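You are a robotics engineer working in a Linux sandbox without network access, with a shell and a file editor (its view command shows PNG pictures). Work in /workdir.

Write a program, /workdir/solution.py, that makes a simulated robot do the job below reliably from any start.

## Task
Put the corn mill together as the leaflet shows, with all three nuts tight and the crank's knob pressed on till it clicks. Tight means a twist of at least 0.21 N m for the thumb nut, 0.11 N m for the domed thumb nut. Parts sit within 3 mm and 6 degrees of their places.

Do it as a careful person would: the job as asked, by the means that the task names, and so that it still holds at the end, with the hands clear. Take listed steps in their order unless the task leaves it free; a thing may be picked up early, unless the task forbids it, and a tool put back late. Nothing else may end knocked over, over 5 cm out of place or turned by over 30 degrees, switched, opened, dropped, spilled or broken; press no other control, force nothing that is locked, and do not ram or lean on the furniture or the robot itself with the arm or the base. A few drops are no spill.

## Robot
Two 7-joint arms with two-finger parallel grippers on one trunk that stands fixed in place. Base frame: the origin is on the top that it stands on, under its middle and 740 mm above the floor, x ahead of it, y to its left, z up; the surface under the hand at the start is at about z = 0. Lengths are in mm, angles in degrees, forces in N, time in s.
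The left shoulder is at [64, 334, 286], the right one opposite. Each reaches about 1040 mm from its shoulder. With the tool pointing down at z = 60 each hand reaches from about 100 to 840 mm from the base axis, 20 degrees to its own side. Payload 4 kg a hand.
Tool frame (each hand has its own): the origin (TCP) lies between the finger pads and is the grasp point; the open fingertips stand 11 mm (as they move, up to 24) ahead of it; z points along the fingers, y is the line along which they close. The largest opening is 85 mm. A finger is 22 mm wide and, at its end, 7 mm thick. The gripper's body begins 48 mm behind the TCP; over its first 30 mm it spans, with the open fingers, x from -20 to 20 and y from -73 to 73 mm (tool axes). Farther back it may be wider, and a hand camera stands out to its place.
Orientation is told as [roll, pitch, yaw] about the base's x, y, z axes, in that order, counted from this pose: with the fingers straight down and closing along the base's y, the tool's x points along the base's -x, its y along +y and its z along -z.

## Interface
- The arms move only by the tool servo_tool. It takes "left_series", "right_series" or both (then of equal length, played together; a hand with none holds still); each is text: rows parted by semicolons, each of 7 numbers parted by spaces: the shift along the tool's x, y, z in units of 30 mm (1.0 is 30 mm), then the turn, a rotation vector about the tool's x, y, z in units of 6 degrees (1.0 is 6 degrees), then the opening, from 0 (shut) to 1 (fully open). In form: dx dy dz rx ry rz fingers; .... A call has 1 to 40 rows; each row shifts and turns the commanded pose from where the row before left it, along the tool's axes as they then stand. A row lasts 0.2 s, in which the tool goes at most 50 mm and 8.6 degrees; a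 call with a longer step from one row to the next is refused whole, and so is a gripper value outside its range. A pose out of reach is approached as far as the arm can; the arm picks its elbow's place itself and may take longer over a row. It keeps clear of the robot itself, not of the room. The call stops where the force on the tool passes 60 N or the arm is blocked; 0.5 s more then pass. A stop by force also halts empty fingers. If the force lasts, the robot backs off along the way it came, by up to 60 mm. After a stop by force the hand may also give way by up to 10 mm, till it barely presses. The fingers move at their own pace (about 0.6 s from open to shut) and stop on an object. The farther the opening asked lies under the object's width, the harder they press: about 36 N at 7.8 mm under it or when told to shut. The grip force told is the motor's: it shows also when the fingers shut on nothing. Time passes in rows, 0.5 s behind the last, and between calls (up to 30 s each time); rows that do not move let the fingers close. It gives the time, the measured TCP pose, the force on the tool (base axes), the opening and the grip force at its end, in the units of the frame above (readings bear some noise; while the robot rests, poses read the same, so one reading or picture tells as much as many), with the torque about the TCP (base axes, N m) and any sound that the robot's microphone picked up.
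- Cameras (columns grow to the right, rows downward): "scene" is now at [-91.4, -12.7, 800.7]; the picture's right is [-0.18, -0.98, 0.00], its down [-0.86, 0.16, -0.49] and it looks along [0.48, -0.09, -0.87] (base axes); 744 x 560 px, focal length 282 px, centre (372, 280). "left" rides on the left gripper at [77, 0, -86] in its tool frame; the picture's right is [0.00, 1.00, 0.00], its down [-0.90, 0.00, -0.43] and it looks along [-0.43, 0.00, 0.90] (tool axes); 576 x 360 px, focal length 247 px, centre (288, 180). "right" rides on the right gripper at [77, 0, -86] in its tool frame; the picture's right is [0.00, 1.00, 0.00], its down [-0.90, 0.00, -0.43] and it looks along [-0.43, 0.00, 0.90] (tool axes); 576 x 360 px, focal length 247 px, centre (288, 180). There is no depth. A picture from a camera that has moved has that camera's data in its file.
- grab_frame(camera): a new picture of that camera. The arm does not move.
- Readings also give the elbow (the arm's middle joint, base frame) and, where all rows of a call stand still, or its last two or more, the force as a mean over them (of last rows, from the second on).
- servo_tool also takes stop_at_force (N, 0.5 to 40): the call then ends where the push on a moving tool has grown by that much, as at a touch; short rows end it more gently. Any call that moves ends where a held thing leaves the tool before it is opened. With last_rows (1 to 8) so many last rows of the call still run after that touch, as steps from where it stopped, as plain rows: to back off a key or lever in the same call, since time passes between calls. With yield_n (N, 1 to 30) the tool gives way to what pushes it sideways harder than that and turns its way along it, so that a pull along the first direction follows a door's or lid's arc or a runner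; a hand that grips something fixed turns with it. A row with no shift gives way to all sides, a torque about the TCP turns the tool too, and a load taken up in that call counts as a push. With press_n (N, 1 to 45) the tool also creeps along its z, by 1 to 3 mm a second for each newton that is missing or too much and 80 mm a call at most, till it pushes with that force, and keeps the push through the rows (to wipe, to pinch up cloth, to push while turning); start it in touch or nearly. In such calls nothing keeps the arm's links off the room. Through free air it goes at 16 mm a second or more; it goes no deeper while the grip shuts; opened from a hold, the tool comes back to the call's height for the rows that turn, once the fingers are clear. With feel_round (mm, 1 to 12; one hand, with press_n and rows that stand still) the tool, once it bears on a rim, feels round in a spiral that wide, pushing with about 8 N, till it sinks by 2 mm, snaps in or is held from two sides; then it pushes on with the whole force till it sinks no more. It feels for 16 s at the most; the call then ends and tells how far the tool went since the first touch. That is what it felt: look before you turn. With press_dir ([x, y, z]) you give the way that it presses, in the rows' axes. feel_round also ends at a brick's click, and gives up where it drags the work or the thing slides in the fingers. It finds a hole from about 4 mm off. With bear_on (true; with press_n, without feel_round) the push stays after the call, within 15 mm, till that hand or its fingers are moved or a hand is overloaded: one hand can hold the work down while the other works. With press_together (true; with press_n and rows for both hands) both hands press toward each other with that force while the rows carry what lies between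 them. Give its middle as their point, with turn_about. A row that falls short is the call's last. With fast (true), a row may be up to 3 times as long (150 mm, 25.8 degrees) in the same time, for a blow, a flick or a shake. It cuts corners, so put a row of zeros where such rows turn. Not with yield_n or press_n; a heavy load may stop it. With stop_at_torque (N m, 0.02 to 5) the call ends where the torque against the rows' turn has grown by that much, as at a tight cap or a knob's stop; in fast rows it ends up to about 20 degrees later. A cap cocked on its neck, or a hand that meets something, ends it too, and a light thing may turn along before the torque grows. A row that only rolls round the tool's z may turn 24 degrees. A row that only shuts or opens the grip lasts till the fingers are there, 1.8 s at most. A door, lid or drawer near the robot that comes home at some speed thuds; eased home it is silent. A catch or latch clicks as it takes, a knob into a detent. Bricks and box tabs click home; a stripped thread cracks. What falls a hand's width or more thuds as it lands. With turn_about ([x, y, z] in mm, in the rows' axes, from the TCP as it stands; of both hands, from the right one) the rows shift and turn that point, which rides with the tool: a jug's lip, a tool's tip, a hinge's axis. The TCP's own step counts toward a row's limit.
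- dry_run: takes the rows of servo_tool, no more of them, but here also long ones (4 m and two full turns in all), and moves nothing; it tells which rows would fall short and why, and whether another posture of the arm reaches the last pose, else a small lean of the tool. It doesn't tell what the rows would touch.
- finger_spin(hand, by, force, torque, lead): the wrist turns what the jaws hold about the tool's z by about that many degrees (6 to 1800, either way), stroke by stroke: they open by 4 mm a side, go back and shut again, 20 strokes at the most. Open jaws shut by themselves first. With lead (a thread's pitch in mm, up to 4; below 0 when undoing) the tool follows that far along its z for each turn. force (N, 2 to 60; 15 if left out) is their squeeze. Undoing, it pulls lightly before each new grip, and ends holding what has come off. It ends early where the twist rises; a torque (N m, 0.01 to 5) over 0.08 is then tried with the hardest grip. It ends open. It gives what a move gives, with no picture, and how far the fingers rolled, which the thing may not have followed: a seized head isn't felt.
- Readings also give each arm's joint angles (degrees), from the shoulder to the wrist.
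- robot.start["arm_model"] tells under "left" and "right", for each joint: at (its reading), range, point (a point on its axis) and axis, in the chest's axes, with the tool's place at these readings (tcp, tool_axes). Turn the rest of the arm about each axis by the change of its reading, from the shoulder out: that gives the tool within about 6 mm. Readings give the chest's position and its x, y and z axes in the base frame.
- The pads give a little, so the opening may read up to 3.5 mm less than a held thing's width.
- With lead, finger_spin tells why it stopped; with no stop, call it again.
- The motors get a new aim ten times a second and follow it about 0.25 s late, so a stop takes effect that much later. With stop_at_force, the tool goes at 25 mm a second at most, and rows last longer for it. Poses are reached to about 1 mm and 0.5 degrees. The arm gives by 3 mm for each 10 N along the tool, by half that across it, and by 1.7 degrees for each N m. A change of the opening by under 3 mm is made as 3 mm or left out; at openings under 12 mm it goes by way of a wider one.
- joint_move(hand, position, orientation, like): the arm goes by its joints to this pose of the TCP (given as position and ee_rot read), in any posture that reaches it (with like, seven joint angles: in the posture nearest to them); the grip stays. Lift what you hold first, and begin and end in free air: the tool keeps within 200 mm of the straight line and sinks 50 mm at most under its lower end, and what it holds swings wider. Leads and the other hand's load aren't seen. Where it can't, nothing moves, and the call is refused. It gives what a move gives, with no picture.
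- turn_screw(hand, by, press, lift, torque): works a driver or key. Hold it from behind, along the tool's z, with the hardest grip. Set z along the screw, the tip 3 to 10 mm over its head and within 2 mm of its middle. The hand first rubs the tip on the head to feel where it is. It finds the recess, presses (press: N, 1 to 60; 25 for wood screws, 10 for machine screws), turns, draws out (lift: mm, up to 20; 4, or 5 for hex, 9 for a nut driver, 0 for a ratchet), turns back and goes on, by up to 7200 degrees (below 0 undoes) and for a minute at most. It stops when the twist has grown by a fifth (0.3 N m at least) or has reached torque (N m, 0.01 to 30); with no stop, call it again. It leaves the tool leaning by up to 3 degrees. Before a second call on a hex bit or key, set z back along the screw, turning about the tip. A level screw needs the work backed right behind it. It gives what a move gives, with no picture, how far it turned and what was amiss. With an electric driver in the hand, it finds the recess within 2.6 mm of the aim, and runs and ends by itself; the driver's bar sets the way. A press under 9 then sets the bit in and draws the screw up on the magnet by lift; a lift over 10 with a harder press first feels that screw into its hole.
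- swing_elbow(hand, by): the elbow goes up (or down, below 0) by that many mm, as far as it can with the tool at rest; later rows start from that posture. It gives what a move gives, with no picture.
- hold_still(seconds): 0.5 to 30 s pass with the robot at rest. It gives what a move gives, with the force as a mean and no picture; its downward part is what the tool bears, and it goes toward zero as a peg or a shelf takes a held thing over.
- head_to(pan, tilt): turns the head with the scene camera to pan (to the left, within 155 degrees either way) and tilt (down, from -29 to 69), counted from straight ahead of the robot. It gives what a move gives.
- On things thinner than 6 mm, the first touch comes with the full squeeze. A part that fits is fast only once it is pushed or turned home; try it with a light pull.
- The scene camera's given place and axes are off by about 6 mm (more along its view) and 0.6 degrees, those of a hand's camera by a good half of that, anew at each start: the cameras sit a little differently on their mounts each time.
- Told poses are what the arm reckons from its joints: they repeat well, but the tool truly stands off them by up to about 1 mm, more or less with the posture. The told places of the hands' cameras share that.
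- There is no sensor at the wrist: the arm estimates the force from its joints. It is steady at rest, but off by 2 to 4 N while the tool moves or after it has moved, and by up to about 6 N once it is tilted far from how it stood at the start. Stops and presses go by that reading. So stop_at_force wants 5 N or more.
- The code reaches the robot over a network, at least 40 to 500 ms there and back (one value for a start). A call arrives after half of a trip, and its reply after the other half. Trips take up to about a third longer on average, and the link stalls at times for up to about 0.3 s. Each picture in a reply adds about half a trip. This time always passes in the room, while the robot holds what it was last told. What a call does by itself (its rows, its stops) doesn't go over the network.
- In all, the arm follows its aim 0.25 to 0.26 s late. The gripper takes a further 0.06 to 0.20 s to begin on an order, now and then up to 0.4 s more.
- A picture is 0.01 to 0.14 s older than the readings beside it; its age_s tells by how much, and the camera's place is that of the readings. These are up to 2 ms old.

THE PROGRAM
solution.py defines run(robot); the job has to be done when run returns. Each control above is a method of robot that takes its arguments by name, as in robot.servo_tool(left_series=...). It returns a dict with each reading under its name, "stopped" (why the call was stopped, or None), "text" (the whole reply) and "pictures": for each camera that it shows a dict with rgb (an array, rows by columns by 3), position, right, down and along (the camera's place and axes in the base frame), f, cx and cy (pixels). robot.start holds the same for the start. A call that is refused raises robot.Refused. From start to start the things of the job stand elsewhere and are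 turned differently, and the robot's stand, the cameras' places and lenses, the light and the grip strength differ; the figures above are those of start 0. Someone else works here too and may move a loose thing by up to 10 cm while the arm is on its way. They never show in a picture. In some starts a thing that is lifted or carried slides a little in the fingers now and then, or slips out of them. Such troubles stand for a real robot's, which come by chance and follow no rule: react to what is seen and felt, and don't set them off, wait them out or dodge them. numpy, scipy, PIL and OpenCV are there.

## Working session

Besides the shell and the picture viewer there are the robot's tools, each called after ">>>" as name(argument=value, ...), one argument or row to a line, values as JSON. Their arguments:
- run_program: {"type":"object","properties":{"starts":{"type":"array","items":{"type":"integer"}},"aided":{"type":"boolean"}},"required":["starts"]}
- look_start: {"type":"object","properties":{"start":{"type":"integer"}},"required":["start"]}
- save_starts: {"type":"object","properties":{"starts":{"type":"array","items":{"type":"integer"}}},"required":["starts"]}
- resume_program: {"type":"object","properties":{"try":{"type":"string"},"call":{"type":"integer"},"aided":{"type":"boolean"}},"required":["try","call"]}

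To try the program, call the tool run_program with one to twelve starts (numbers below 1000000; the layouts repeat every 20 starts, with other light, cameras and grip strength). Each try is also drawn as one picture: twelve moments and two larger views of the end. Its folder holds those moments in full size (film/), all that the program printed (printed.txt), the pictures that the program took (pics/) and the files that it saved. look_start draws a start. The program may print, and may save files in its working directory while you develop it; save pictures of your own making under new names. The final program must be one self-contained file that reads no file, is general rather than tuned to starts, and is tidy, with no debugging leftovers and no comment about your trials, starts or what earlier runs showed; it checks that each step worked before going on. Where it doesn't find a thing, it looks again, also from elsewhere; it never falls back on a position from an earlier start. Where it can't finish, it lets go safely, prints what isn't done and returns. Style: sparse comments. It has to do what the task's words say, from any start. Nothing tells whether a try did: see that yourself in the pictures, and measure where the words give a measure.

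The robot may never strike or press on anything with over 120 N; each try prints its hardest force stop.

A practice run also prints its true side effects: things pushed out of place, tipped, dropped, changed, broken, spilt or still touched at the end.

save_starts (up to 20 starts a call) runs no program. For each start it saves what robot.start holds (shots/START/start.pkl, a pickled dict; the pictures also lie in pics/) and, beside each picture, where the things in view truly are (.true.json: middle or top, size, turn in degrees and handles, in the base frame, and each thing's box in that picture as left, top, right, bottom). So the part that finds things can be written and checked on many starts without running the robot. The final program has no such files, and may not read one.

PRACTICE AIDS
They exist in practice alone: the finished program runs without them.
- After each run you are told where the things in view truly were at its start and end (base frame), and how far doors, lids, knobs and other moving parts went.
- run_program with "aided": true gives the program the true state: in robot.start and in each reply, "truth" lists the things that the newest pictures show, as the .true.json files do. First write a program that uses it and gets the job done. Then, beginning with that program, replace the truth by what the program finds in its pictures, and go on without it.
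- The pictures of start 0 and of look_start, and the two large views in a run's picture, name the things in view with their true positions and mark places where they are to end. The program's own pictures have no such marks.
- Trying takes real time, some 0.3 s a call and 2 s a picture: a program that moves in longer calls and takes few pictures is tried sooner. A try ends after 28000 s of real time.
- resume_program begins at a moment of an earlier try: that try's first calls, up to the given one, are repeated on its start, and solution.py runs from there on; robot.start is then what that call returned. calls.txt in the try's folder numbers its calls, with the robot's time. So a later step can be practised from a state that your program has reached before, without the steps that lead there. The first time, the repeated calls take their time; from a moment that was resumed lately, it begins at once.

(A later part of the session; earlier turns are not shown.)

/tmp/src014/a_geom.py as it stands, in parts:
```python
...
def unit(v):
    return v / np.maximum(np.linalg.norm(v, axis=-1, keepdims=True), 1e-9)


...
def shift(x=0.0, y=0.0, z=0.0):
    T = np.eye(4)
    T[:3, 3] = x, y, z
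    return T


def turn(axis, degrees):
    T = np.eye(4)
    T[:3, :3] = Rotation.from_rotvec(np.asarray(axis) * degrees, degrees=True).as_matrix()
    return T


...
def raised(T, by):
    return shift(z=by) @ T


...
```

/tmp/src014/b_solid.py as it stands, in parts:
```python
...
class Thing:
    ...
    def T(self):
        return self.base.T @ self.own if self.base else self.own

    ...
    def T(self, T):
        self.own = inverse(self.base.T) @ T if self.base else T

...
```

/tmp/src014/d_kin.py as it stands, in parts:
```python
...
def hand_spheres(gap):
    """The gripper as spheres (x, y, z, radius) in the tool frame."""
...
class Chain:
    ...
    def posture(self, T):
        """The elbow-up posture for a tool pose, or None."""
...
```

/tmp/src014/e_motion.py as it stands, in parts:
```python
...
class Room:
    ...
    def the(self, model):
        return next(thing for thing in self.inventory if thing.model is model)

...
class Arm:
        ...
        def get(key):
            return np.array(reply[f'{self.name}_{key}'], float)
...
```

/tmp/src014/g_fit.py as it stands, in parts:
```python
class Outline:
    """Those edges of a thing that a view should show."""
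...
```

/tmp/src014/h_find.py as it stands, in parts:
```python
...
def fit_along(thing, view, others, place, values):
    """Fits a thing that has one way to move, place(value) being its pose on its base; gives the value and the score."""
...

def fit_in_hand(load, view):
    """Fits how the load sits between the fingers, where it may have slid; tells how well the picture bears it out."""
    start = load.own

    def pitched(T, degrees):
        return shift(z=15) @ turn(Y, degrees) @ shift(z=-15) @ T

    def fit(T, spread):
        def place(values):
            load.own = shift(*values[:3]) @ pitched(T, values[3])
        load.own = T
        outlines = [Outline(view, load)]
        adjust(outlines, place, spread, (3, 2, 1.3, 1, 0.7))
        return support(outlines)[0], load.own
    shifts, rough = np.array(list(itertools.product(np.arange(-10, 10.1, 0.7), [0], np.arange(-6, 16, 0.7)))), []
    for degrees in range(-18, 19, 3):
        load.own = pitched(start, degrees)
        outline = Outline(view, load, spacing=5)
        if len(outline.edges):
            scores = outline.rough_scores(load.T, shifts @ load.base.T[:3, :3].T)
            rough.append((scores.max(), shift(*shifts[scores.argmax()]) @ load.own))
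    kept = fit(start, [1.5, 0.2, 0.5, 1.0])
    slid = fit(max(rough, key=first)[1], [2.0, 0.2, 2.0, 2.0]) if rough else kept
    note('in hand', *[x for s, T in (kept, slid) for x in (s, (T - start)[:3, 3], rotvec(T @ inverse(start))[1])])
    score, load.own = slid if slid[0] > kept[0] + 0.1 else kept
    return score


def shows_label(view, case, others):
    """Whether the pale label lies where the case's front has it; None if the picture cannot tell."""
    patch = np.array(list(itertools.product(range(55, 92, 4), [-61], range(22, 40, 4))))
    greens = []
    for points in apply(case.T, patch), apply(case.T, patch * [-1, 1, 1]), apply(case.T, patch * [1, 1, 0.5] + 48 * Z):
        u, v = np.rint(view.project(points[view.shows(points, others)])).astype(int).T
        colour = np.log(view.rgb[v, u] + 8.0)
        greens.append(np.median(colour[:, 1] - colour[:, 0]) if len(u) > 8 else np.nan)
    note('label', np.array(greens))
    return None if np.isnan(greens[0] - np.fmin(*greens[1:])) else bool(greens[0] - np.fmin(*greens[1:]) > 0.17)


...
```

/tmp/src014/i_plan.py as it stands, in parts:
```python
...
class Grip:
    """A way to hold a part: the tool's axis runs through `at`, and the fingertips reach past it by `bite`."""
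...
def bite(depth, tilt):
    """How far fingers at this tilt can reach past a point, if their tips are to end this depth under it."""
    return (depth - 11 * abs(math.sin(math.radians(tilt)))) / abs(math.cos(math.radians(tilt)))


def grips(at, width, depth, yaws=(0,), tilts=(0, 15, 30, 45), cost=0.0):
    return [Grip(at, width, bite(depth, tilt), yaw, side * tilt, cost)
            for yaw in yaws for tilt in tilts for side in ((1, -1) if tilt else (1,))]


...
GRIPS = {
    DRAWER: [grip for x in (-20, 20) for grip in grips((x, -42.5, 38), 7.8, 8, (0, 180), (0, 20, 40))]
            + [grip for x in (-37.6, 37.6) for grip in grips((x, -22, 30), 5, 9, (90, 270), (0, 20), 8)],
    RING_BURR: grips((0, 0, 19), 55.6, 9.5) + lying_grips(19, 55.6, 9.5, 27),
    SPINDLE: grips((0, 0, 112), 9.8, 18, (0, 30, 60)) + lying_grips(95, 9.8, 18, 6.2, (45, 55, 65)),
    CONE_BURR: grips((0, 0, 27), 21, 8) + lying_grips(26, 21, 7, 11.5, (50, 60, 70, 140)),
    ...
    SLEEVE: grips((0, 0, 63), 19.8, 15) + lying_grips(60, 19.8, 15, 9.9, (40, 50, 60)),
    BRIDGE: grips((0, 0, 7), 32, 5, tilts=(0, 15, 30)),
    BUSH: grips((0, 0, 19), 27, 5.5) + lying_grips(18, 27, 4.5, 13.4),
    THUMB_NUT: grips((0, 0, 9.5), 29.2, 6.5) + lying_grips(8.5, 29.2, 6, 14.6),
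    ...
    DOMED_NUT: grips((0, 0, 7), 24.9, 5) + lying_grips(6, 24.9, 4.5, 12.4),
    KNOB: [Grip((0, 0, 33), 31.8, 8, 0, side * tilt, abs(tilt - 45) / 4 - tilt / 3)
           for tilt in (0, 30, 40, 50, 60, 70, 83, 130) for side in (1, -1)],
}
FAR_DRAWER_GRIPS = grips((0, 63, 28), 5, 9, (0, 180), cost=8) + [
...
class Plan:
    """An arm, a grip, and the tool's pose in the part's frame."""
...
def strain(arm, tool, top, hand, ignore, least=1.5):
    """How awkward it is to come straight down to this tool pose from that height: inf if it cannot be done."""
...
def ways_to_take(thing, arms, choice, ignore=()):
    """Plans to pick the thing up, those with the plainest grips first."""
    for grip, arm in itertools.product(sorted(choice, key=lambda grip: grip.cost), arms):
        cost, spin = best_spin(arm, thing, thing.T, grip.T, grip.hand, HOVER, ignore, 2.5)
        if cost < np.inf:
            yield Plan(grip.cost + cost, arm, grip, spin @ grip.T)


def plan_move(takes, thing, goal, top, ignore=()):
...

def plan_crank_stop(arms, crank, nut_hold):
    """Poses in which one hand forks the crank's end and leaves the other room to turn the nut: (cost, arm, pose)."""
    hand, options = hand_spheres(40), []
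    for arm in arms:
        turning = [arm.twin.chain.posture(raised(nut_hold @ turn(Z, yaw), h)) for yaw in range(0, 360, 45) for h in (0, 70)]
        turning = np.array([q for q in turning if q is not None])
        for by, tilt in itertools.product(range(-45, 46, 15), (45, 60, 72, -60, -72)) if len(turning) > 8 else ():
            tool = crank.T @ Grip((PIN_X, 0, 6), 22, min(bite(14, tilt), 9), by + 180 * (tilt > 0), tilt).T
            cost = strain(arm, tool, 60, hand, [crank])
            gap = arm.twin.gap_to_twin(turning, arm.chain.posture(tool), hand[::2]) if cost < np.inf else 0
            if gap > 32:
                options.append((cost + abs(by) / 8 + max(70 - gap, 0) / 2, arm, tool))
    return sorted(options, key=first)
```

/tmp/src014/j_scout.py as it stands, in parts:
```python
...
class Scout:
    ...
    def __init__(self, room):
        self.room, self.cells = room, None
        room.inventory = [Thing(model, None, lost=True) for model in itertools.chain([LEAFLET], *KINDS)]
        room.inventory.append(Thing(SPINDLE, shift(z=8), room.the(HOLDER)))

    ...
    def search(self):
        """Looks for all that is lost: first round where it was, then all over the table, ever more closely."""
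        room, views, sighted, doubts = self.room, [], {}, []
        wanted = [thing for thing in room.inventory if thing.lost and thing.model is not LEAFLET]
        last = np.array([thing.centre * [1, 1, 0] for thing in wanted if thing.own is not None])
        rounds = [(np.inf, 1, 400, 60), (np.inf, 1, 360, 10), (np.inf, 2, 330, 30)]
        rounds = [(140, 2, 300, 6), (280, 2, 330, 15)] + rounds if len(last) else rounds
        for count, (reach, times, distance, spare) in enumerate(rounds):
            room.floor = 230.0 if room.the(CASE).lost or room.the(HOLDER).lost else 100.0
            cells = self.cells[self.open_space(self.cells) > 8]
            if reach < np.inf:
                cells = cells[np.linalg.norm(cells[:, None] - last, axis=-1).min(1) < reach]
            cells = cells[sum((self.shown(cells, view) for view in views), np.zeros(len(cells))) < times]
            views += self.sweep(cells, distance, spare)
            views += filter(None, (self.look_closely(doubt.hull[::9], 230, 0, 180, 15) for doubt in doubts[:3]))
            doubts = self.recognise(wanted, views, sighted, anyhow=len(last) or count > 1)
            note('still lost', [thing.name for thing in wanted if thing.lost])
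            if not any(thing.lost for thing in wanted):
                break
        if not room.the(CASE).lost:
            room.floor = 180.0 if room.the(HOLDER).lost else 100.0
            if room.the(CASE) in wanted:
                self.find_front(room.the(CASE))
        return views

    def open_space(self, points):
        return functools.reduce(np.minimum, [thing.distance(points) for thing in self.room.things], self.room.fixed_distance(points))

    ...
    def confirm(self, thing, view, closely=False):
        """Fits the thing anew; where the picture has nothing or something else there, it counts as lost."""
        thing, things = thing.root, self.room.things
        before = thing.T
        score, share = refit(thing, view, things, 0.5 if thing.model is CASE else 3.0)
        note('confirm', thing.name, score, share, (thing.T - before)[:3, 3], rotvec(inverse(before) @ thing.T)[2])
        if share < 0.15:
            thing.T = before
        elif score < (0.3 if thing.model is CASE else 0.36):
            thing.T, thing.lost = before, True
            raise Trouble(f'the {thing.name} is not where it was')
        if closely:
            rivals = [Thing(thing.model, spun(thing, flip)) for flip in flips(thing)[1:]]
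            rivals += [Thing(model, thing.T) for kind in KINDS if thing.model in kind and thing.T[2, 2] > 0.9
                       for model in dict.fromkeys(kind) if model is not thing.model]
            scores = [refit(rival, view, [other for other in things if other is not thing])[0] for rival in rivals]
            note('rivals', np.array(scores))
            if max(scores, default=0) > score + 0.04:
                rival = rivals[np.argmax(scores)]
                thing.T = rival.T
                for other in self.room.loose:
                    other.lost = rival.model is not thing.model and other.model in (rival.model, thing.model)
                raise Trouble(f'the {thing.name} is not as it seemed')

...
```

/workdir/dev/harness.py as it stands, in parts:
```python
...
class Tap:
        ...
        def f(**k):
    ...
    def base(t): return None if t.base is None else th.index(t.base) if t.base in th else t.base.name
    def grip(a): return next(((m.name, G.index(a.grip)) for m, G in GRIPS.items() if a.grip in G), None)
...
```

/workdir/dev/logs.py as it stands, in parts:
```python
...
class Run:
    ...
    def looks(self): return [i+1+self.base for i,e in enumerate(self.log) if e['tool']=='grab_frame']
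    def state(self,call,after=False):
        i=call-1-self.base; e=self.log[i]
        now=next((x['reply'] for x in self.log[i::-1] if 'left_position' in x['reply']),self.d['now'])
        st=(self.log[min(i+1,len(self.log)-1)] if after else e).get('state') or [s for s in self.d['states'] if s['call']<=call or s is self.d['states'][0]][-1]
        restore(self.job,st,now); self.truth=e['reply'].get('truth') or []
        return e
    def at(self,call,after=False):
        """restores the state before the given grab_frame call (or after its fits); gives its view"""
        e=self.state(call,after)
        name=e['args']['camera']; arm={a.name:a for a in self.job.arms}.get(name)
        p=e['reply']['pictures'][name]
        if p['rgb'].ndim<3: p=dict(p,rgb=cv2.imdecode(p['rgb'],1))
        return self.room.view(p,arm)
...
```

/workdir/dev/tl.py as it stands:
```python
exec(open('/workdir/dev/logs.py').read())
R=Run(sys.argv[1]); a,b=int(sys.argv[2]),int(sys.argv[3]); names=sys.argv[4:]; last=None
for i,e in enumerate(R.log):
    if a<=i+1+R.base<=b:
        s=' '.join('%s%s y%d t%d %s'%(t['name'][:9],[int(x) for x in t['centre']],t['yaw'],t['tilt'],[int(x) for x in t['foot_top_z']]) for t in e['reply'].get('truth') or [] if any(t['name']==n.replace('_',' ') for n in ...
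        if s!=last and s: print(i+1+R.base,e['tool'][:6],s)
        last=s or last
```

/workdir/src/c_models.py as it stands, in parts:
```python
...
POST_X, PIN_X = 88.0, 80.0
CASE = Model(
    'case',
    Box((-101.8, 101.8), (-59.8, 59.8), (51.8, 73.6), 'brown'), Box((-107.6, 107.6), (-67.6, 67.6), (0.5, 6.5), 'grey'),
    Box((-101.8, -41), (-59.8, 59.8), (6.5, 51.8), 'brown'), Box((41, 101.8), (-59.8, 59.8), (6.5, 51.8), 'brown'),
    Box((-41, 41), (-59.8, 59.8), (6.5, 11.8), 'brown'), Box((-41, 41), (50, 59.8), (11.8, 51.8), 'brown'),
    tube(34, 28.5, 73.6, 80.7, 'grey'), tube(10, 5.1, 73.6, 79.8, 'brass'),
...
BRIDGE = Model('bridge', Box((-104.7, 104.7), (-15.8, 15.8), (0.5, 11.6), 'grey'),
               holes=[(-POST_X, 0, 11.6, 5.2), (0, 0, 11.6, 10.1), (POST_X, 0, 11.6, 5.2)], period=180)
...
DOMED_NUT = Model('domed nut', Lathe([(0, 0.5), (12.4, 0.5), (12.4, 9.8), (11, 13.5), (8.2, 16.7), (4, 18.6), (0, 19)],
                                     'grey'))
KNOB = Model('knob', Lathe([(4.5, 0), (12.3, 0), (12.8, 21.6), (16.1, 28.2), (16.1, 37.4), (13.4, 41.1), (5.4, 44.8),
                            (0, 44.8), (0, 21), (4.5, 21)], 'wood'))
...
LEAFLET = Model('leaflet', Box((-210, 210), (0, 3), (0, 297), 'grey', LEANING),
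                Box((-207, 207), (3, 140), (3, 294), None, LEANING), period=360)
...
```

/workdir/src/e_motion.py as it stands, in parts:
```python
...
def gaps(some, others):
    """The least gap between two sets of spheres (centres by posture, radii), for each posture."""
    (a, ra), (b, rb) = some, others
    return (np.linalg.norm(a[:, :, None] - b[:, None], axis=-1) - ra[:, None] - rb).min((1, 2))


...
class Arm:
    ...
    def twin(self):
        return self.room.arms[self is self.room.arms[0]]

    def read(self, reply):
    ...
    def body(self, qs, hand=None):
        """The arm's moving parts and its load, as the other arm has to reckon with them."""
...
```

```bash
cd /workdir; export OMP_NUM_THREADS=1 OPENBLAS_NUM_THREADS=1; cat > /tmp/f.py <<'E'
import pickle,glob,numpy as np
for name in ('014_start1',):
    with open(f'/workdir/runs/{name}/calls.pkl','rb') as f:
        i=0
        while True:
            try: e=pickle.load(f)
            except EOFError: break
            i+=1
            if i in (441,471,472): print(i,e['tool'],{k:v for k,v in e['reply'].items() if k not in('truth','pictures') and not k.startswith(('left','right'))})
            if i==1: print(e['reply'].keys())
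d=pickle.load(open('/workdir/runs/014_start1/log.pkl','rb')); print(d['start']['arm_model']['left']['range'])
E
python /tmp/f.py; cat dev/refusals.py; grep -h "REFUSED" runs/014_start*/notes.txt | cut -c1-260 | sort | uniq -c | sort -rn | head -12
```

```text
dict_keys(['stopped', 'text', 'time', 'left_position', 'left_ee_rot', 'left_contact_force', 'left_mean force', 'left_wrist_torque', 'left_finger_gap', 'left_finger_force', 'left_joint angles', 'left_elbow', 'right_position', 'right_ee_rot', 'right_contact_force', 'right_mean force', 'right_wrist_torque', 'right_finger_gap', 'right_finger_force', 'right_joint angles', 'right_elbow', "left joints allow a turn about the tool's z of", 'chest position', 'chest axes', 'head pan, tilt', 'truth', 'pictures'])
441 finger_spin {'stopped': 'the twist at the wrist rose to the torque asked for', 'text': 'time: 1322.8\nleft_position: [418.2, -61.2, 207.5]\nleft_ee_rot: [0.0, -45.0, -145.4]\nleft_contact_force: [-0.7, -1.1, 1.5]\nleft_mean force: [-0.55, -1.33, 1.7]\nleft_wrist_torque: [0.27, 0.01, -0.12]\nleft_finger_gap: 24.9\nleft_finger_force: 0.1\nleft_joint angles: [26.2, 49.0, -0.1, 66.6, -38.0, 90.3, -52.0]\nleft_elbow: [347.0, 194.8, 562.3]\nright_position: [333.7, -93.1, 230.9]\nright_ee_rot: [-0.5, -0.5, -174.2]\nright_contact_force: [-0.3, -0.1, 1.2]\nright_mean force: [-0.44, -0.07, 1.12]\nright_wrist_torque: [0.1, 0.0, -0.2]\nright_finger_gap: 37.2\nright_finger_force: 0.0\nright_joint angles: [29.7, 12.9, -12.6, 107.2, 2.4, 60.3, -37.4]\nright_elbow: [143.0, -289.0, 696.1]\nchest position: [-0.1, -0.1, 285.9]\nchest axes: [[1.0, 0.0, 0.0], [0.0, 1.0, 0.0], [0.0, 0.0, 1.0]]\nhead pan, tilt: [-3.4, 61.8]\nfingers rolled: 457.0\nstrokes: 5\nstopped: the twist at the wrist rose to the torque asked for', 'time': 1322.8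, 'chest position': [-0.1, -0.1, 285.9], 'chest axes': [[1.0, 0.0, 0.0], [0.0, 1.0, 0.0], [0.0, 0.0, 1.0]], 'head pan, tilt': [-3.4, 61.8], 'fingers rolled': 457.0, 'strokes': 5}
471 servo_tool {'stopped': None, 'text': "time: 1379.5\nleft_position: [209.7, 329.1, 432.0]\nleft_ee_rot: [0.1, -0.2, -122.9]\nleft_contact_force: [0.3, 0.4, 0.2]\nleft_mean force: [0.3, 0.35, 0.08]\nleft_wrist_torque: [-0.08, 0.05, -0.01]\nleft_finger_gap: 38.0\nleft_finger_force: 0.0\nleft_joint angles: [0.4, -22.0, 0.5, 100.0, -0.1, 102.1, -57.1]\nleft_elbow: [-97.9, 336.0, 676.0]\nright_position: [410.3, -74.9, 243.9]\nright_ee_rot: [0.8, 30.9, -115.5]\nright_contact_force: [1.8, 0.4, 22.0]\nright_mean force: [0.77, -0.25, 22.58]\nright_wrist_torque: [0.44, 0.23, -0.04]\nright_finger_gap: 31.5\nright_finger_force: 41.8\nright_joint angles: [16.7, 7.5, -5.8, 120.7, -36.5, 32.9, 69.8]\nright_elbow: [113.0, -320.0, 702.9]\nright joints allow a turn about the tool's z of: [250.0, -210.0]\nchest position: [-0.2, -0.1, 285.9]\nchest axes: [[1.0, 0.0, 0.0003], [0.0, 1.0, -0.0001], [-0.0003, 0.0001, 1.0]]\nhead pan, tilt: [-3.4, 61.8]", 'time': 1379.5, 'chest position': [-0.2, -0.1, 285.9], 'chest axes': [[1.0, 0.0, 0.0003], [0.0, 1.0, -0.0001], [-0.0003, 0.0001, 1.0]], 'head pan, tilt': [-3.4, 61.8]}
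472 servo_tool {'stopped': None, 'text': "time: 1381.7\nleft_position: [209.7, 329.1, 432.0]\nleft_ee_rot: [0.1, -0.2, -122.9]\nleft_contact_force: [0.3, 0.4, 0.1]\nleft_mean force: [0.18, 0.39, 0.26]\nleft_wrist_torque: [-0.07, 0.05, -0.02]\nleft_finger_gap: 38.0\nleft_finger_force: 0.1\nleft_joint angles: [0.4, -22.0, 0.5, 100.0, -0.1, 102.1, -57.1]\nleft_elbow: [-97.9, 336.0, 676.0]\nright_position: [412.1, -74.2, 229.9]\nright_ee_rot: [1.5, 31.3, -115.1]\nright_contact_force: [2.9, -0.3, 26.8]\nright_mean force: [2.51, -0.89, 26.44]\nright_wrist_torque: [0.09, 0.02, 0.04]\nright_finger_gap: 30.8\nright_finger_force: 42.3\nright_joint angles: [15.9, 8.9, -7.0, 122.6, -39.6, 29.4, 73.6]\nright_elbow: [123.1, -317.9, 702.0]\nright joints allow a turn about the tool's z of: [260.0, -210.0]\nchest position: [-0.2, -0.1, 285.9]\nchest axes: [[1.0, 0.0, 0.0003], [0.0, 1.0, -0.0001], [-0.0003, 0.0001, 1.0]]\nhead pan, tilt: [-3.4, 61.8]\nheard: snap", 'time': 1381.7, 'chest position': [-0.2, -0.1, 285.9], 'chest axes': [[1.0, 0.0, 0.0003], [0.0, 1.0, -0.0001], [-0.0003, 0.0001, 1.0]], 'head pan, tilt': [-3.4, 61.8], 'heard': 'snap'}
[[-175.0, 175.0], [-126.0, 126.0], [-175.0, 175.0], [2.0, 145.0], [-175.0, 175.0], [-117.0, 117.0], [-175.0, 175.0]]
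exec(open('/workdir/dev/slides.py').read().split("if __name__")[0])
import re
def gaps(a,q):
    h=hand_spheres(a.gap); A,ra=a.chain.spheres(q,h); B,rb=a.twin.chain.spheres(a.twin.q,hand_spheres(a.twin.gap))
    D=np.linalg.norm(A[0][:,None]-B[0][None],axis=-1)-ra[:,None]-rb
    i,j=np.unravel_index(D.argmin(),D.shape)
    m=MAST.distance(A[0])-ra; own=(np.linalg.norm(A[0][13:,None]-A[0][None,:5],axis=-1)-ra[13:,None]-ra[:5]).min()
    ped=min((PEDESTAL.distance(A[0][5:]-b.chain.shoulder*[1,1,0])-ra[5:]).min() for b in (a,a.twin))
    return 'twin %.0f (%d,%d) mast %.0f (%d) own %.0f ped %.0f'%(D.min(),i,j,m.min(),m.argmin(),own,ped),(D.min(),m.min(),own,ped)
ok=[]
for name in sys.argv[1:]:
    R=Run(name); ref=sorted({int(m) for m in re.findall(r'\[(\d+) \d+s\] REFUSED joint',open(R.dir+'/notes.txt').read())})
    for c in range(R.base+2,R.base+len(R.log)+1):
        if R.log[c-1-R.base]['tool']!='joint_move': continue
        R.state(c-1); before={a.name:a.q for a in R.job.arms}
        e=R.state(c); a=R.job.arms[e['args']['hand']=='right']; like=np.array(e['args']['like'])
        ok.append((gaps(a,a.q),name,c))
        if np.abs(like-a.q).max()>20: print('other posture',name,c,like.round(0),a.q.round(0))
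        if c-1 in ref and c-2 not in ref:
            g=2*like-before[a.name]; print('refused',name,c,a.name,before[a.name].round(0),'->',g.round(0),a.chain.forward(g)[0][:3,3].round(0),gaps(a,g)[0],'again' if c in ref else '')
for k in range(4):
    print([x[0][0] for x in sorted(ok,key=lambda x:x[0][1][k])[:5]])
     10 [302 649s] REFUSED joint_move it found no way there; nothing moved
      4 [301 646s] REFUSED joint_move it found no way there; nothing moved
      2 [33 71s] REFUSED joint_move it found no way there; nothing moved
      2 [297 634s] REFUSED joint_move it found no way there; nothing moved
      2 [24 52s] REFUSED joint_move it found no way there; nothing moved
      1 [755 2172s] REFUSED joint_move it found no way there; nothing moved
      1 [754 2170s] REFUSED joint_move it found no way there; nothing moved
      1 [753 2166s] REFUSED joint_move it found no way there; nothing moved
      1 [499 1520s] REFUSED finger_spin the controller broke the call off; the robot may have moved
      1 [34 80s] REFUSED joint_move it found no way there; nothing moved
      1 [34 73s] REFUSED joint_move it found no way there; nothing moved
      1 [31 68s] REFUSED joint_move it found no way there; nothing moved
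```

```bash
cd /workdir; export OMP_NUM_THREADS=1 OPENBLAS_NUM_THREADS=1; python - <<'E'
s=open('src/h_find.py').read()
a=s.index('def fit_in_hand'); b=s.index('def shows_label')
s=s[:a]+'''def fit_in_hand(load, view):
    """Notes how far the load has slid down between the fingers, if it plainly has."""
    start, down, kept = load.own, unit(-load.base.T[2, :3] * [1, 0, 1]), Outline(view, load).score()
    by, score = fit_along(load, view, (), lambda by: shift(*by * down) @ start, np.arange(-4, 16, 0.7))
    note('in hand', load.name, kept, by, score)
    if abs(by) < 1.5 or score < max(kept + 0.1, 0.4):
        load.own = start


'''+s[b:]
open('src/h_find.py','w').write(s)
E
cat > /tmp/f.py <<'E'
exec(open('/workdir/dev/slides.py').read().split("if __name__")[0])
import collections
rows=collections.defaultdict(list); got=[]
def note(*a): got.append(a)
for name in sys.argv[1:]:
    R=Run(name); own={}
    for c in R.looks():
        if c>=len(R.log): break
        e=R.state(c); a={a.name:a for a in R.job.arms}.get(e['args']['camera'])
        if not a or not a.load: own.pop(a and a.name,None); continue
        v=R.at(c)
        if a.name not in own or own[a.name][0] is not a.load.model: own[a.name]=(a.load.model,a.load.own); continue
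        a.load.own=own[a.name][1]; fit_in_hand(a.load,v); _,n,k,by,sc=got[-1]
        rows[n].append('%.1f(%.2f>%.2f)%s'%(by,k,sc,'*'+name[-1]+':%d'%c if a.load.own is not own[a.name][1] else ''))
    del R
for k,v in rows.items(): print(k,' '.join(v))
E
python /tmp/f.py 014_start{0,1,2,3,6,7}
```

```text
hopper 1.3(0.29>0.51) 1.0(0.23>0.42) 1.0(0.25>0.41) 0.2(0.28>0.28) 0.7(0.27>0.26) -2.0(0.20>0.24) -1.9(0.18>0.23) 1.1(0.18>0.35) 1.1(0.16>0.35) -3.1(0.23>0.30) -3.1(0.23>0.30) 1.4(0.13>0.24) 1.4(0.13>0.23)
drawer -0.5(0.56>0.63) -0.7(0.54>0.64) -0.6(0.57>0.64) -0.0(0.61>0.61) -0.1(0.64>0.64) -0.0(0.62>0.62) -0.2(0.50>0.51) -0.0(0.43>0.43) 0.1(0.42>0.42) -0.3(0.70>0.74) -0.3(0.72>0.76) -0.3(0.72>0.76) 0.3(0.68>0.72) 0.2(0.62>0.64) 0.2(0.63>0.65) 0.3(0.62>0.64) 0.3(0.59>0.61) 0.4(0.60>0.63)
ring burr 0.4(0.53>0.63) 0.4(0.51>0.64) 0.2(0.56>0.59) 0.2(0.58>0.62) -0.3(0.48>0.49) -0.6(0.48>0.52) -0.2(0.71>0.78) -0.2(0.65>0.70) 0.7(0.40>0.65) 0.9(0.34>0.65) -0.5(0.56>0.76) -0.5(0.56>0.73)
spindle -1.0(0.52>0.51) -1.0(0.60>0.61) -0.1(0.61>0.61) -0.6(0.61>0.63) 0.3(0.68>0.69) 0.2(0.67>0.66) 0.7(0.45>0.47) 0.7(0.49>0.51) 0.4(0.70>0.70) 0.9(0.64>0.66) 1.5(0.54>0.58) 1.4(0.49>0.52)
cone burr 0.0(0.66>0.66) 0.1(0.65>0.66) 0.1(0.62>0.64) 0.1(0.62>0.63) -0.4(0.62>0.67) -0.3(0.65>0.70) -0.1(0.64>0.64) -0.1(0.65>0.66) 0.1(0.68>0.68) -0.0(0.69>0.69) 0.0(0.79>0.79) 0.0(0.79>0.79)
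sleeve -0.2(0.67>0.67) 0.0(0.70>0.70) -0.0(0.55>0.55) 0.0(0.56>0.56) -0.2(0.60>0.60) -0.3(0.58>0.57) -0.6(0.60>0.69) -0.6(0.56>0.65) 0.8(0.56>0.63) 0.8(0.63>0.68) 0.6(0.60>0.65) 0.6(0.55>0.62) -1.2(0.59>0.61) -1.2(0.63>0.64) -1.4(0.62>0.68) -0.2(0.60>0.61) -0.2(0.69>0.70) -0.3(0.68>0.68) 0.3(0.65>0.68) 0.2(0.55>0.57) -0.3(0.63>0.68) -0.3(0.65>0.68) -0.2(0.70>0.71) -0.4(0.68>0.69)
bridge -0.7(0.74>0.79) -0.5(0.76>0.78) -0.2(0.81>0.82) -0.2(0.80>0.81) 0.2(0.76>0.77) 0.2(0.75>0.75) -0.0(0.76>0.76) -0.1(0.74>0.74) 0.3(0.72>0.73) 0.2(0.73>0.73) -0.2(0.79>0.79) -0.3(0.76>0.78)
bush 0.7(0.47>0.53) -0.2(0.53>0.52) 0.3(0.53>0.53) 0.4(0.49>0.51) 0.1(0.59>0.60) 0.3(0.56>0.60) 0.6(0.51>0.55) 0.9(0.43>0.52) 0.9(0.43>0.53) -0.5(0.55>0.60) -0.3(0.58>0.62) -0.5(0.50>0.59) -0.4(0.54>0.60)
thumb nut -1.3(0.41>0.59) -2.2(0.26>0.58)*0:354 -2.1(0.37>0.55)*0:356 -0.8(0.52>0.73) -2.3(0.44>0.55)*0:400 -0.4(0.53>0.56) 0.4(0.44>0.46) 0.3(0.46>0.48) -0.6(0.48>0.52) 0.4(0.48>0.52) 1.0(0.52>0.59) -1.1(0.47>0.69) -0.5(0.48>0.52) -0.4(0.61>0.64) -0.5(0.45>0.44) -0.3(0.53>0.56) 0.3(0.47>0.49) 0.2(0.57>0.61) -0.5(0.40>0.43) -0.4(0.46>0.48) -2.4(0.39>0.49)*7:332 -0.2(0.57>0.60) -0.5(0.45>0.53) -0.2(0.63>0.63)
setting ring 0.0(0.66>0.66) 0.1(0.69>0.68) -0.1(0.69>0.69) -0.0(0.69>0.69) 2.0(0.41>0.53)*3:376 2.3(0.49>0.58) 0.6(0.56>0.68) 0.6(0.56>0.69) -0.7(0.36>0.48) -1.0(0.41>0.57)
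crank 7.1(0.49>0.49) 1.4(0.51>0.52) 0.0(0.63>0.63) -0.0(0.61>0.61) -0.7(0.45>0.47) -0.6(0.43>0.47) -1.5(0.51>0.56) -1.7(0.45>0.56)*6:386 -2.8(0.31>0.53)*7:58 -0.3(0.59>0.60) -0.1(0.56>0.56)
domed nut -0.9(0.21>0.79) 0.1(0.74>0.74) -0.0(0.71>0.67) -1.2(0.49>0.73) 0.2(0.78>0.80) 0.5(0.52>0.67) 0.5(0.54>0.67) -0.2(0.81>0.83) -1.0(0.47>0.55) -0.9(0.48>0.58) -0.1(0.80>0.81) -0.2(0.81>0.81) -0.3(0.67>0.77) 0.7(0.53>0.67) 1.6(0.53>0.65)*7:494
knob 0.2(0.59>0.61) 0.2(0.62>0.62) 2.5(0.58>0.75)*1:464 1.6(0.69>0.80)*1:466 0.3(0.44>0.51) 0.3(0.47>0.52) 0.0(0.67>0.67) 0.0(0.67>0.67) -0.8(0.57>0.57) -0.2(0.68>0.68)
```

```bash
cd /workdir; python - <<'E'
def sub(f,a,b,n=1):
    s=open(f).read(); assert s.count(a)>=1,(f,a); assert n==0 or s.count(a)==n,(f,a,s.count(a)); open(f,'w').write(s.replace(a,b))
f='src/h_find.py'
sub(f,"np.arange(-4, 16, 0.7))","np.arange(0, 16, 0.7))")
sub(f,"if abs(by) < 1.5 or score < max(kept + 0.1, 0.4):","if by < 2.5 or score < max(kept + 0.1, 0.4):")
f='src/i_plan.py'
sub(f,"""    BRIDGE: grips((0, 0, 7), 32, 5, tilts=(0, 15, 30)),
""","""    BRIDGE: grips((0, 0, 7), 32, 5) + [grip for x in (-30, 30) for grip in grips((x, 0, 7), 32, 5, cost=12)],
""")
sub(f,"""    KNOB: [Grip((0, 0, 33), 31.8, 8, 0, side * tilt, abs(tilt - 45) / 4 - tilt / 3)
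           for tilt in (0, 30, 40, 50, 60, 70, 83, 130) for side in (1, -1)],
""","""    KNOB: grips((0, 0, 33), 31.8, 11, tilts=(0, 15)) + [
        Grip((0, 0, 33), 31.8, 8, 0, side * tilt, 8 + abs(tilt - 42) / 4 - tilt / 3)
        for tilt in (25, 35, 45, 55, 65, 130) for side in (1, -1)],
""")
sub(f,'''        if cost < np.inf:
            yield Plan(grip.cost + cost, arm, grip, spin @ grip.T)
''','''        if cost < np.inf:
            setbacks = sum((failed in choice) + (failed is grip) for failed in arm.setbacks)
            yield Plan(grip.cost + cost + 2 * setbacks, arm, grip, spin @ grip.T)
''')
s=open(f).read(); a=s.index('def plan_crank_stop')
s=s[:a]+'''def upright_grips(model, within=0):
    return [grip for grip in GRIPS[model] if abs(grip.tilt) <= within]


def hanging(yaw, sag):
    """The crank's pose on the case; its end sags by the play that it has on the spindle."""
    return shift(z=190) @ turn(Z, yaw) @ shift(12) @ turn(Y, sag) @ shift(-12)


def plan_fork(arms, level, crank):
    """How one hand can fork the end of a crank at this pose while the other turns the nut: (cost, arm, hold)."""
    hand, best = hand_spheres(40), (np.inf, None, None)
    nut_hold = raised(level, 13) @ upright_grips(DOMED_NUT)[0].T
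    for arm in arms:
        turning = [arm.twin.chain.posture(raised(nut_hold @ turn(Z, yaw), h)) for yaw in range(0, 360, 45) for h in (0, 70)]
        turning = np.array([q for q in turning if q is not None])
        for by, tilt in itertools.product(range(-45, 46, 15), (45, 60, 72, -60, -72)) if len(turning) > 8 else ():
            hold = Grip((PIN_X, 0, 6), 22, min(bite(14, tilt), 9), by + 180 * (tilt > 0), tilt).T
            cost = strain(arm, level @ hold, 60, hand, [crank]) + abs(by) / 8 + 3 * len(arm.setbacks)
            if cost < best[0]:
                gap = gaps(arm.twin.body(turning, hand[::2]), arm.body(arm.chain.posture(level @ hold), hand[::2])).min()
                best = min(best, (cost + max(70 - gap, 0) / 2 if gap > 25 else np.inf, arm, hold), key=first)
    return best
'''
open(f,'w').write(s)
f='src/j_scout.py'
sub(f,"score + 0.04:","score + 0.08:")
sub(f,"""        self.room, self.cells = room, None
""","""        self.room, self.cells, self.searches = room, None, {}
""")
sub(f,"""        if not room.the(CASE).lost:
            room.floor =""","""        self.searches = {thing: self.searches.get(thing, 0) + 1 for thing in wanted if thing.lost}
        if not room.the(CASE).lost:
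            room.floor =""")
sub(f,"""    def open_space(self, points):""","""    def catch_up(self, needed):
        \"\"\"Searches for what is lost: once for any thing, three times for those of the needed shapes.\"\"\"
        if any(thing.lost and self.searches.get(thing, 0) < (3 if thing.model in needed else 1)
               for thing in self.room.inventory if thing.model is not LEAFLET):
            self.search()

    def open_space(self, points):""")
E
```

```text
(no output)
```

```bash
cd /workdir; export OMP_NUM_THREADS=1 OPENBLAS_NUM_THREADS=1; python dev/tl.py 014_start1 464 480 crank crank_knob; python dev/tl.py 014_start6 476 490 crank crank_knob;  python dev/tl.py 014_start3 486 503 crank crank_knob; python dev/tl.py 014_start0 584 597 crank crank_knob
```

```text
464 grab_f crank[372, -81, 205] y17 t3 [186, 223] crank kno[410, -68, 276] y-114 t5 [252, 299]
465 servo_ crank[372, -81, 205] y17 t3 [186, 223] crank kno[410, -69, 250] y-114 t5 [226, 274]
466 grab_f crank[372, -81, 205] y17 t3 [186, 223] crank kno[410, -69, 250] y-114 t5 [226, 273]
467 servo_ crank[372, -81, 205] y17 t3 [186, 223] crank kno[410, -69, 250] y-114 t5 [226, 274]
468 servo_ crank[372, -81, 204] y17 t4 [184, 224] crank kno[410, -68, 229] y-114 t5 [205, 253]
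469 servo_ crank[373, -81, 203] y17 t6 [182, 224] crank kno[411, -68, 227] y-114 t5 [203, 251]
470 servo_ crank[373, -81, 202] y16 t7 [180, 225] crank kno[413, -68, 225] y-114 t5 [201, 249]
471 servo_ crank[374, -81, 202] y17 t8 [178, 225] crank kno[414, -68, 221] y-114 t5 [198, 245]
472 servo_ crank[374, -80, 201] y18 t9 [177, 225] crank kno[415, -67, 213] y-113 t9 [188, 239]
473 servo_ crank[373, -81, 204] y17 t4 [185, 223] crank kno[412, -69, 220] y-114 t4 [196, 244]
476 servo_ crank[414, 32, 205] y-94 t3 [186, 223] crank kno[412, -8, 248] y-164 t1 [225, 271]
477 grab_f crank[414, 32, 205] y-94 t3 [186, 223] crank kno[413, -8, 248] y-164 t1 [225, 271]
478 servo_ crank[414, 32, 205] y-94 t3 [186, 223] crank kno[412, -8, 248] y-163 t1 [225, 271]
479 servo_ crank[414, 32, 205] y-93 t3 [186, 223] crank kno[412, -8, 223] y-164 t1 [200, 246]
480 servo_ crank[414, 31, 203] y-93 t6 [181, 224] crank kno[412, -10, 219] y-163 t3 [195, 242]
481 servo_ crank[414, 31, 202] y-93 t8 [179, 225] crank kno[412, -11, 215] y-163 t7 [190, 240]
482 servo_ crank[413, 31, 202] y-93 t8 [178, 225] crank kno[411, -12, 214] y-163 t8 [189, 240]
483 servo_ crank[413, 30, 203] y-93 t6 [181, 224] crank kno[411, -12, 217] y-163 t6 [193, 242]
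484 servo_ crank[413, 30, 202] y-95 t6 [181, 224] crank kno[409, -12, 216] y-165 t6 [192, 241]
485 servo_ crank[412, 31, 204] y-96 t4 [185, 223] crank kno[408, -10, 220] y-165 t4 [196, 244]
486 servo_ crank[424, -40, 205] y-95 t2 [187, 223] crank kno[423, -79, 248] y62 t2 [225, 271]
489 servo_ crank[424, -40, 204] y-95 t5 [183, 224] crank kno[424, -79, 239] y62 t1 [216, 262]
490 servo_ crank[424, -42, 202] y-95 t7 [180, 225] crank kno[423, -79, 235] y62 t2 [212, 259]
491 servo_ crank[422, -42, 201] y-99 t9 [178, 225] crank kno[423, -78, 231] y62 t16 [203, 259]
492 servo_ crank[423, -42, 201] y-97 t9 [178, 225] crank kno[424, -75, 226] y53 t28 [198, 254]
493 servo_ crank[425, -42, 203] y-94 t5 [183, 224] crank kno[425, -75, 231] y50 t23 [202, 260]
494 servo_ crank[425, -41, 204] y-94 t4 [185, 223] crank kno[424, -74, 233] y50 t24 [204, 262]
495 servo_ crank[425, -41, 204] y-94 t4 [185, 224] crank kno[425, -74, 233] y50 t24 [204, 262]
496 joint_ crank[421, -40, 204] y-99 t4 [185, 224] crank kno[409, -73, 232] y48 t27 [203, 261]
502 joint_ crank[412, -38, 204] y-113 t4 [185, 223] crank kno[396, -76, 221] y46 t4 [197, 245]
584 servo_ crank[318, -97, 205] y160 t2 [187, 223] crank kno[282, -85, 249] y49 t2 [226, 272]
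587 servo_ crank[318, -97, 204] y161 t5 [183, 224] crank kno[280, -85, 238] y49 t2 [215, 261]
588 servo_ crank[317, -97, 203] y161 t6 [181, 224] crank kno[280, -85, 236] y49 t2 [213, 259]
589 servo_ crank[317, -97, 202] y162 t8 [179, 225] crank kno[279, -85, 234] y49 t1 [211, 256]
590 servo_ crank[316, -98, 202] y162 t8 [178, 225] crank kno[279, -86, 227] y49 t7 [202, 252]
591 servo_ crank[316, -97, 201] y162 t9 [178, 225] crank kno[279, -86, 226] y48 t8 [202, 250]
592 servo_ crank[318, -97, 204] y162 t4 [185, 223] crank kno[278, -84, 221] y47 t4 [197, 245]
```

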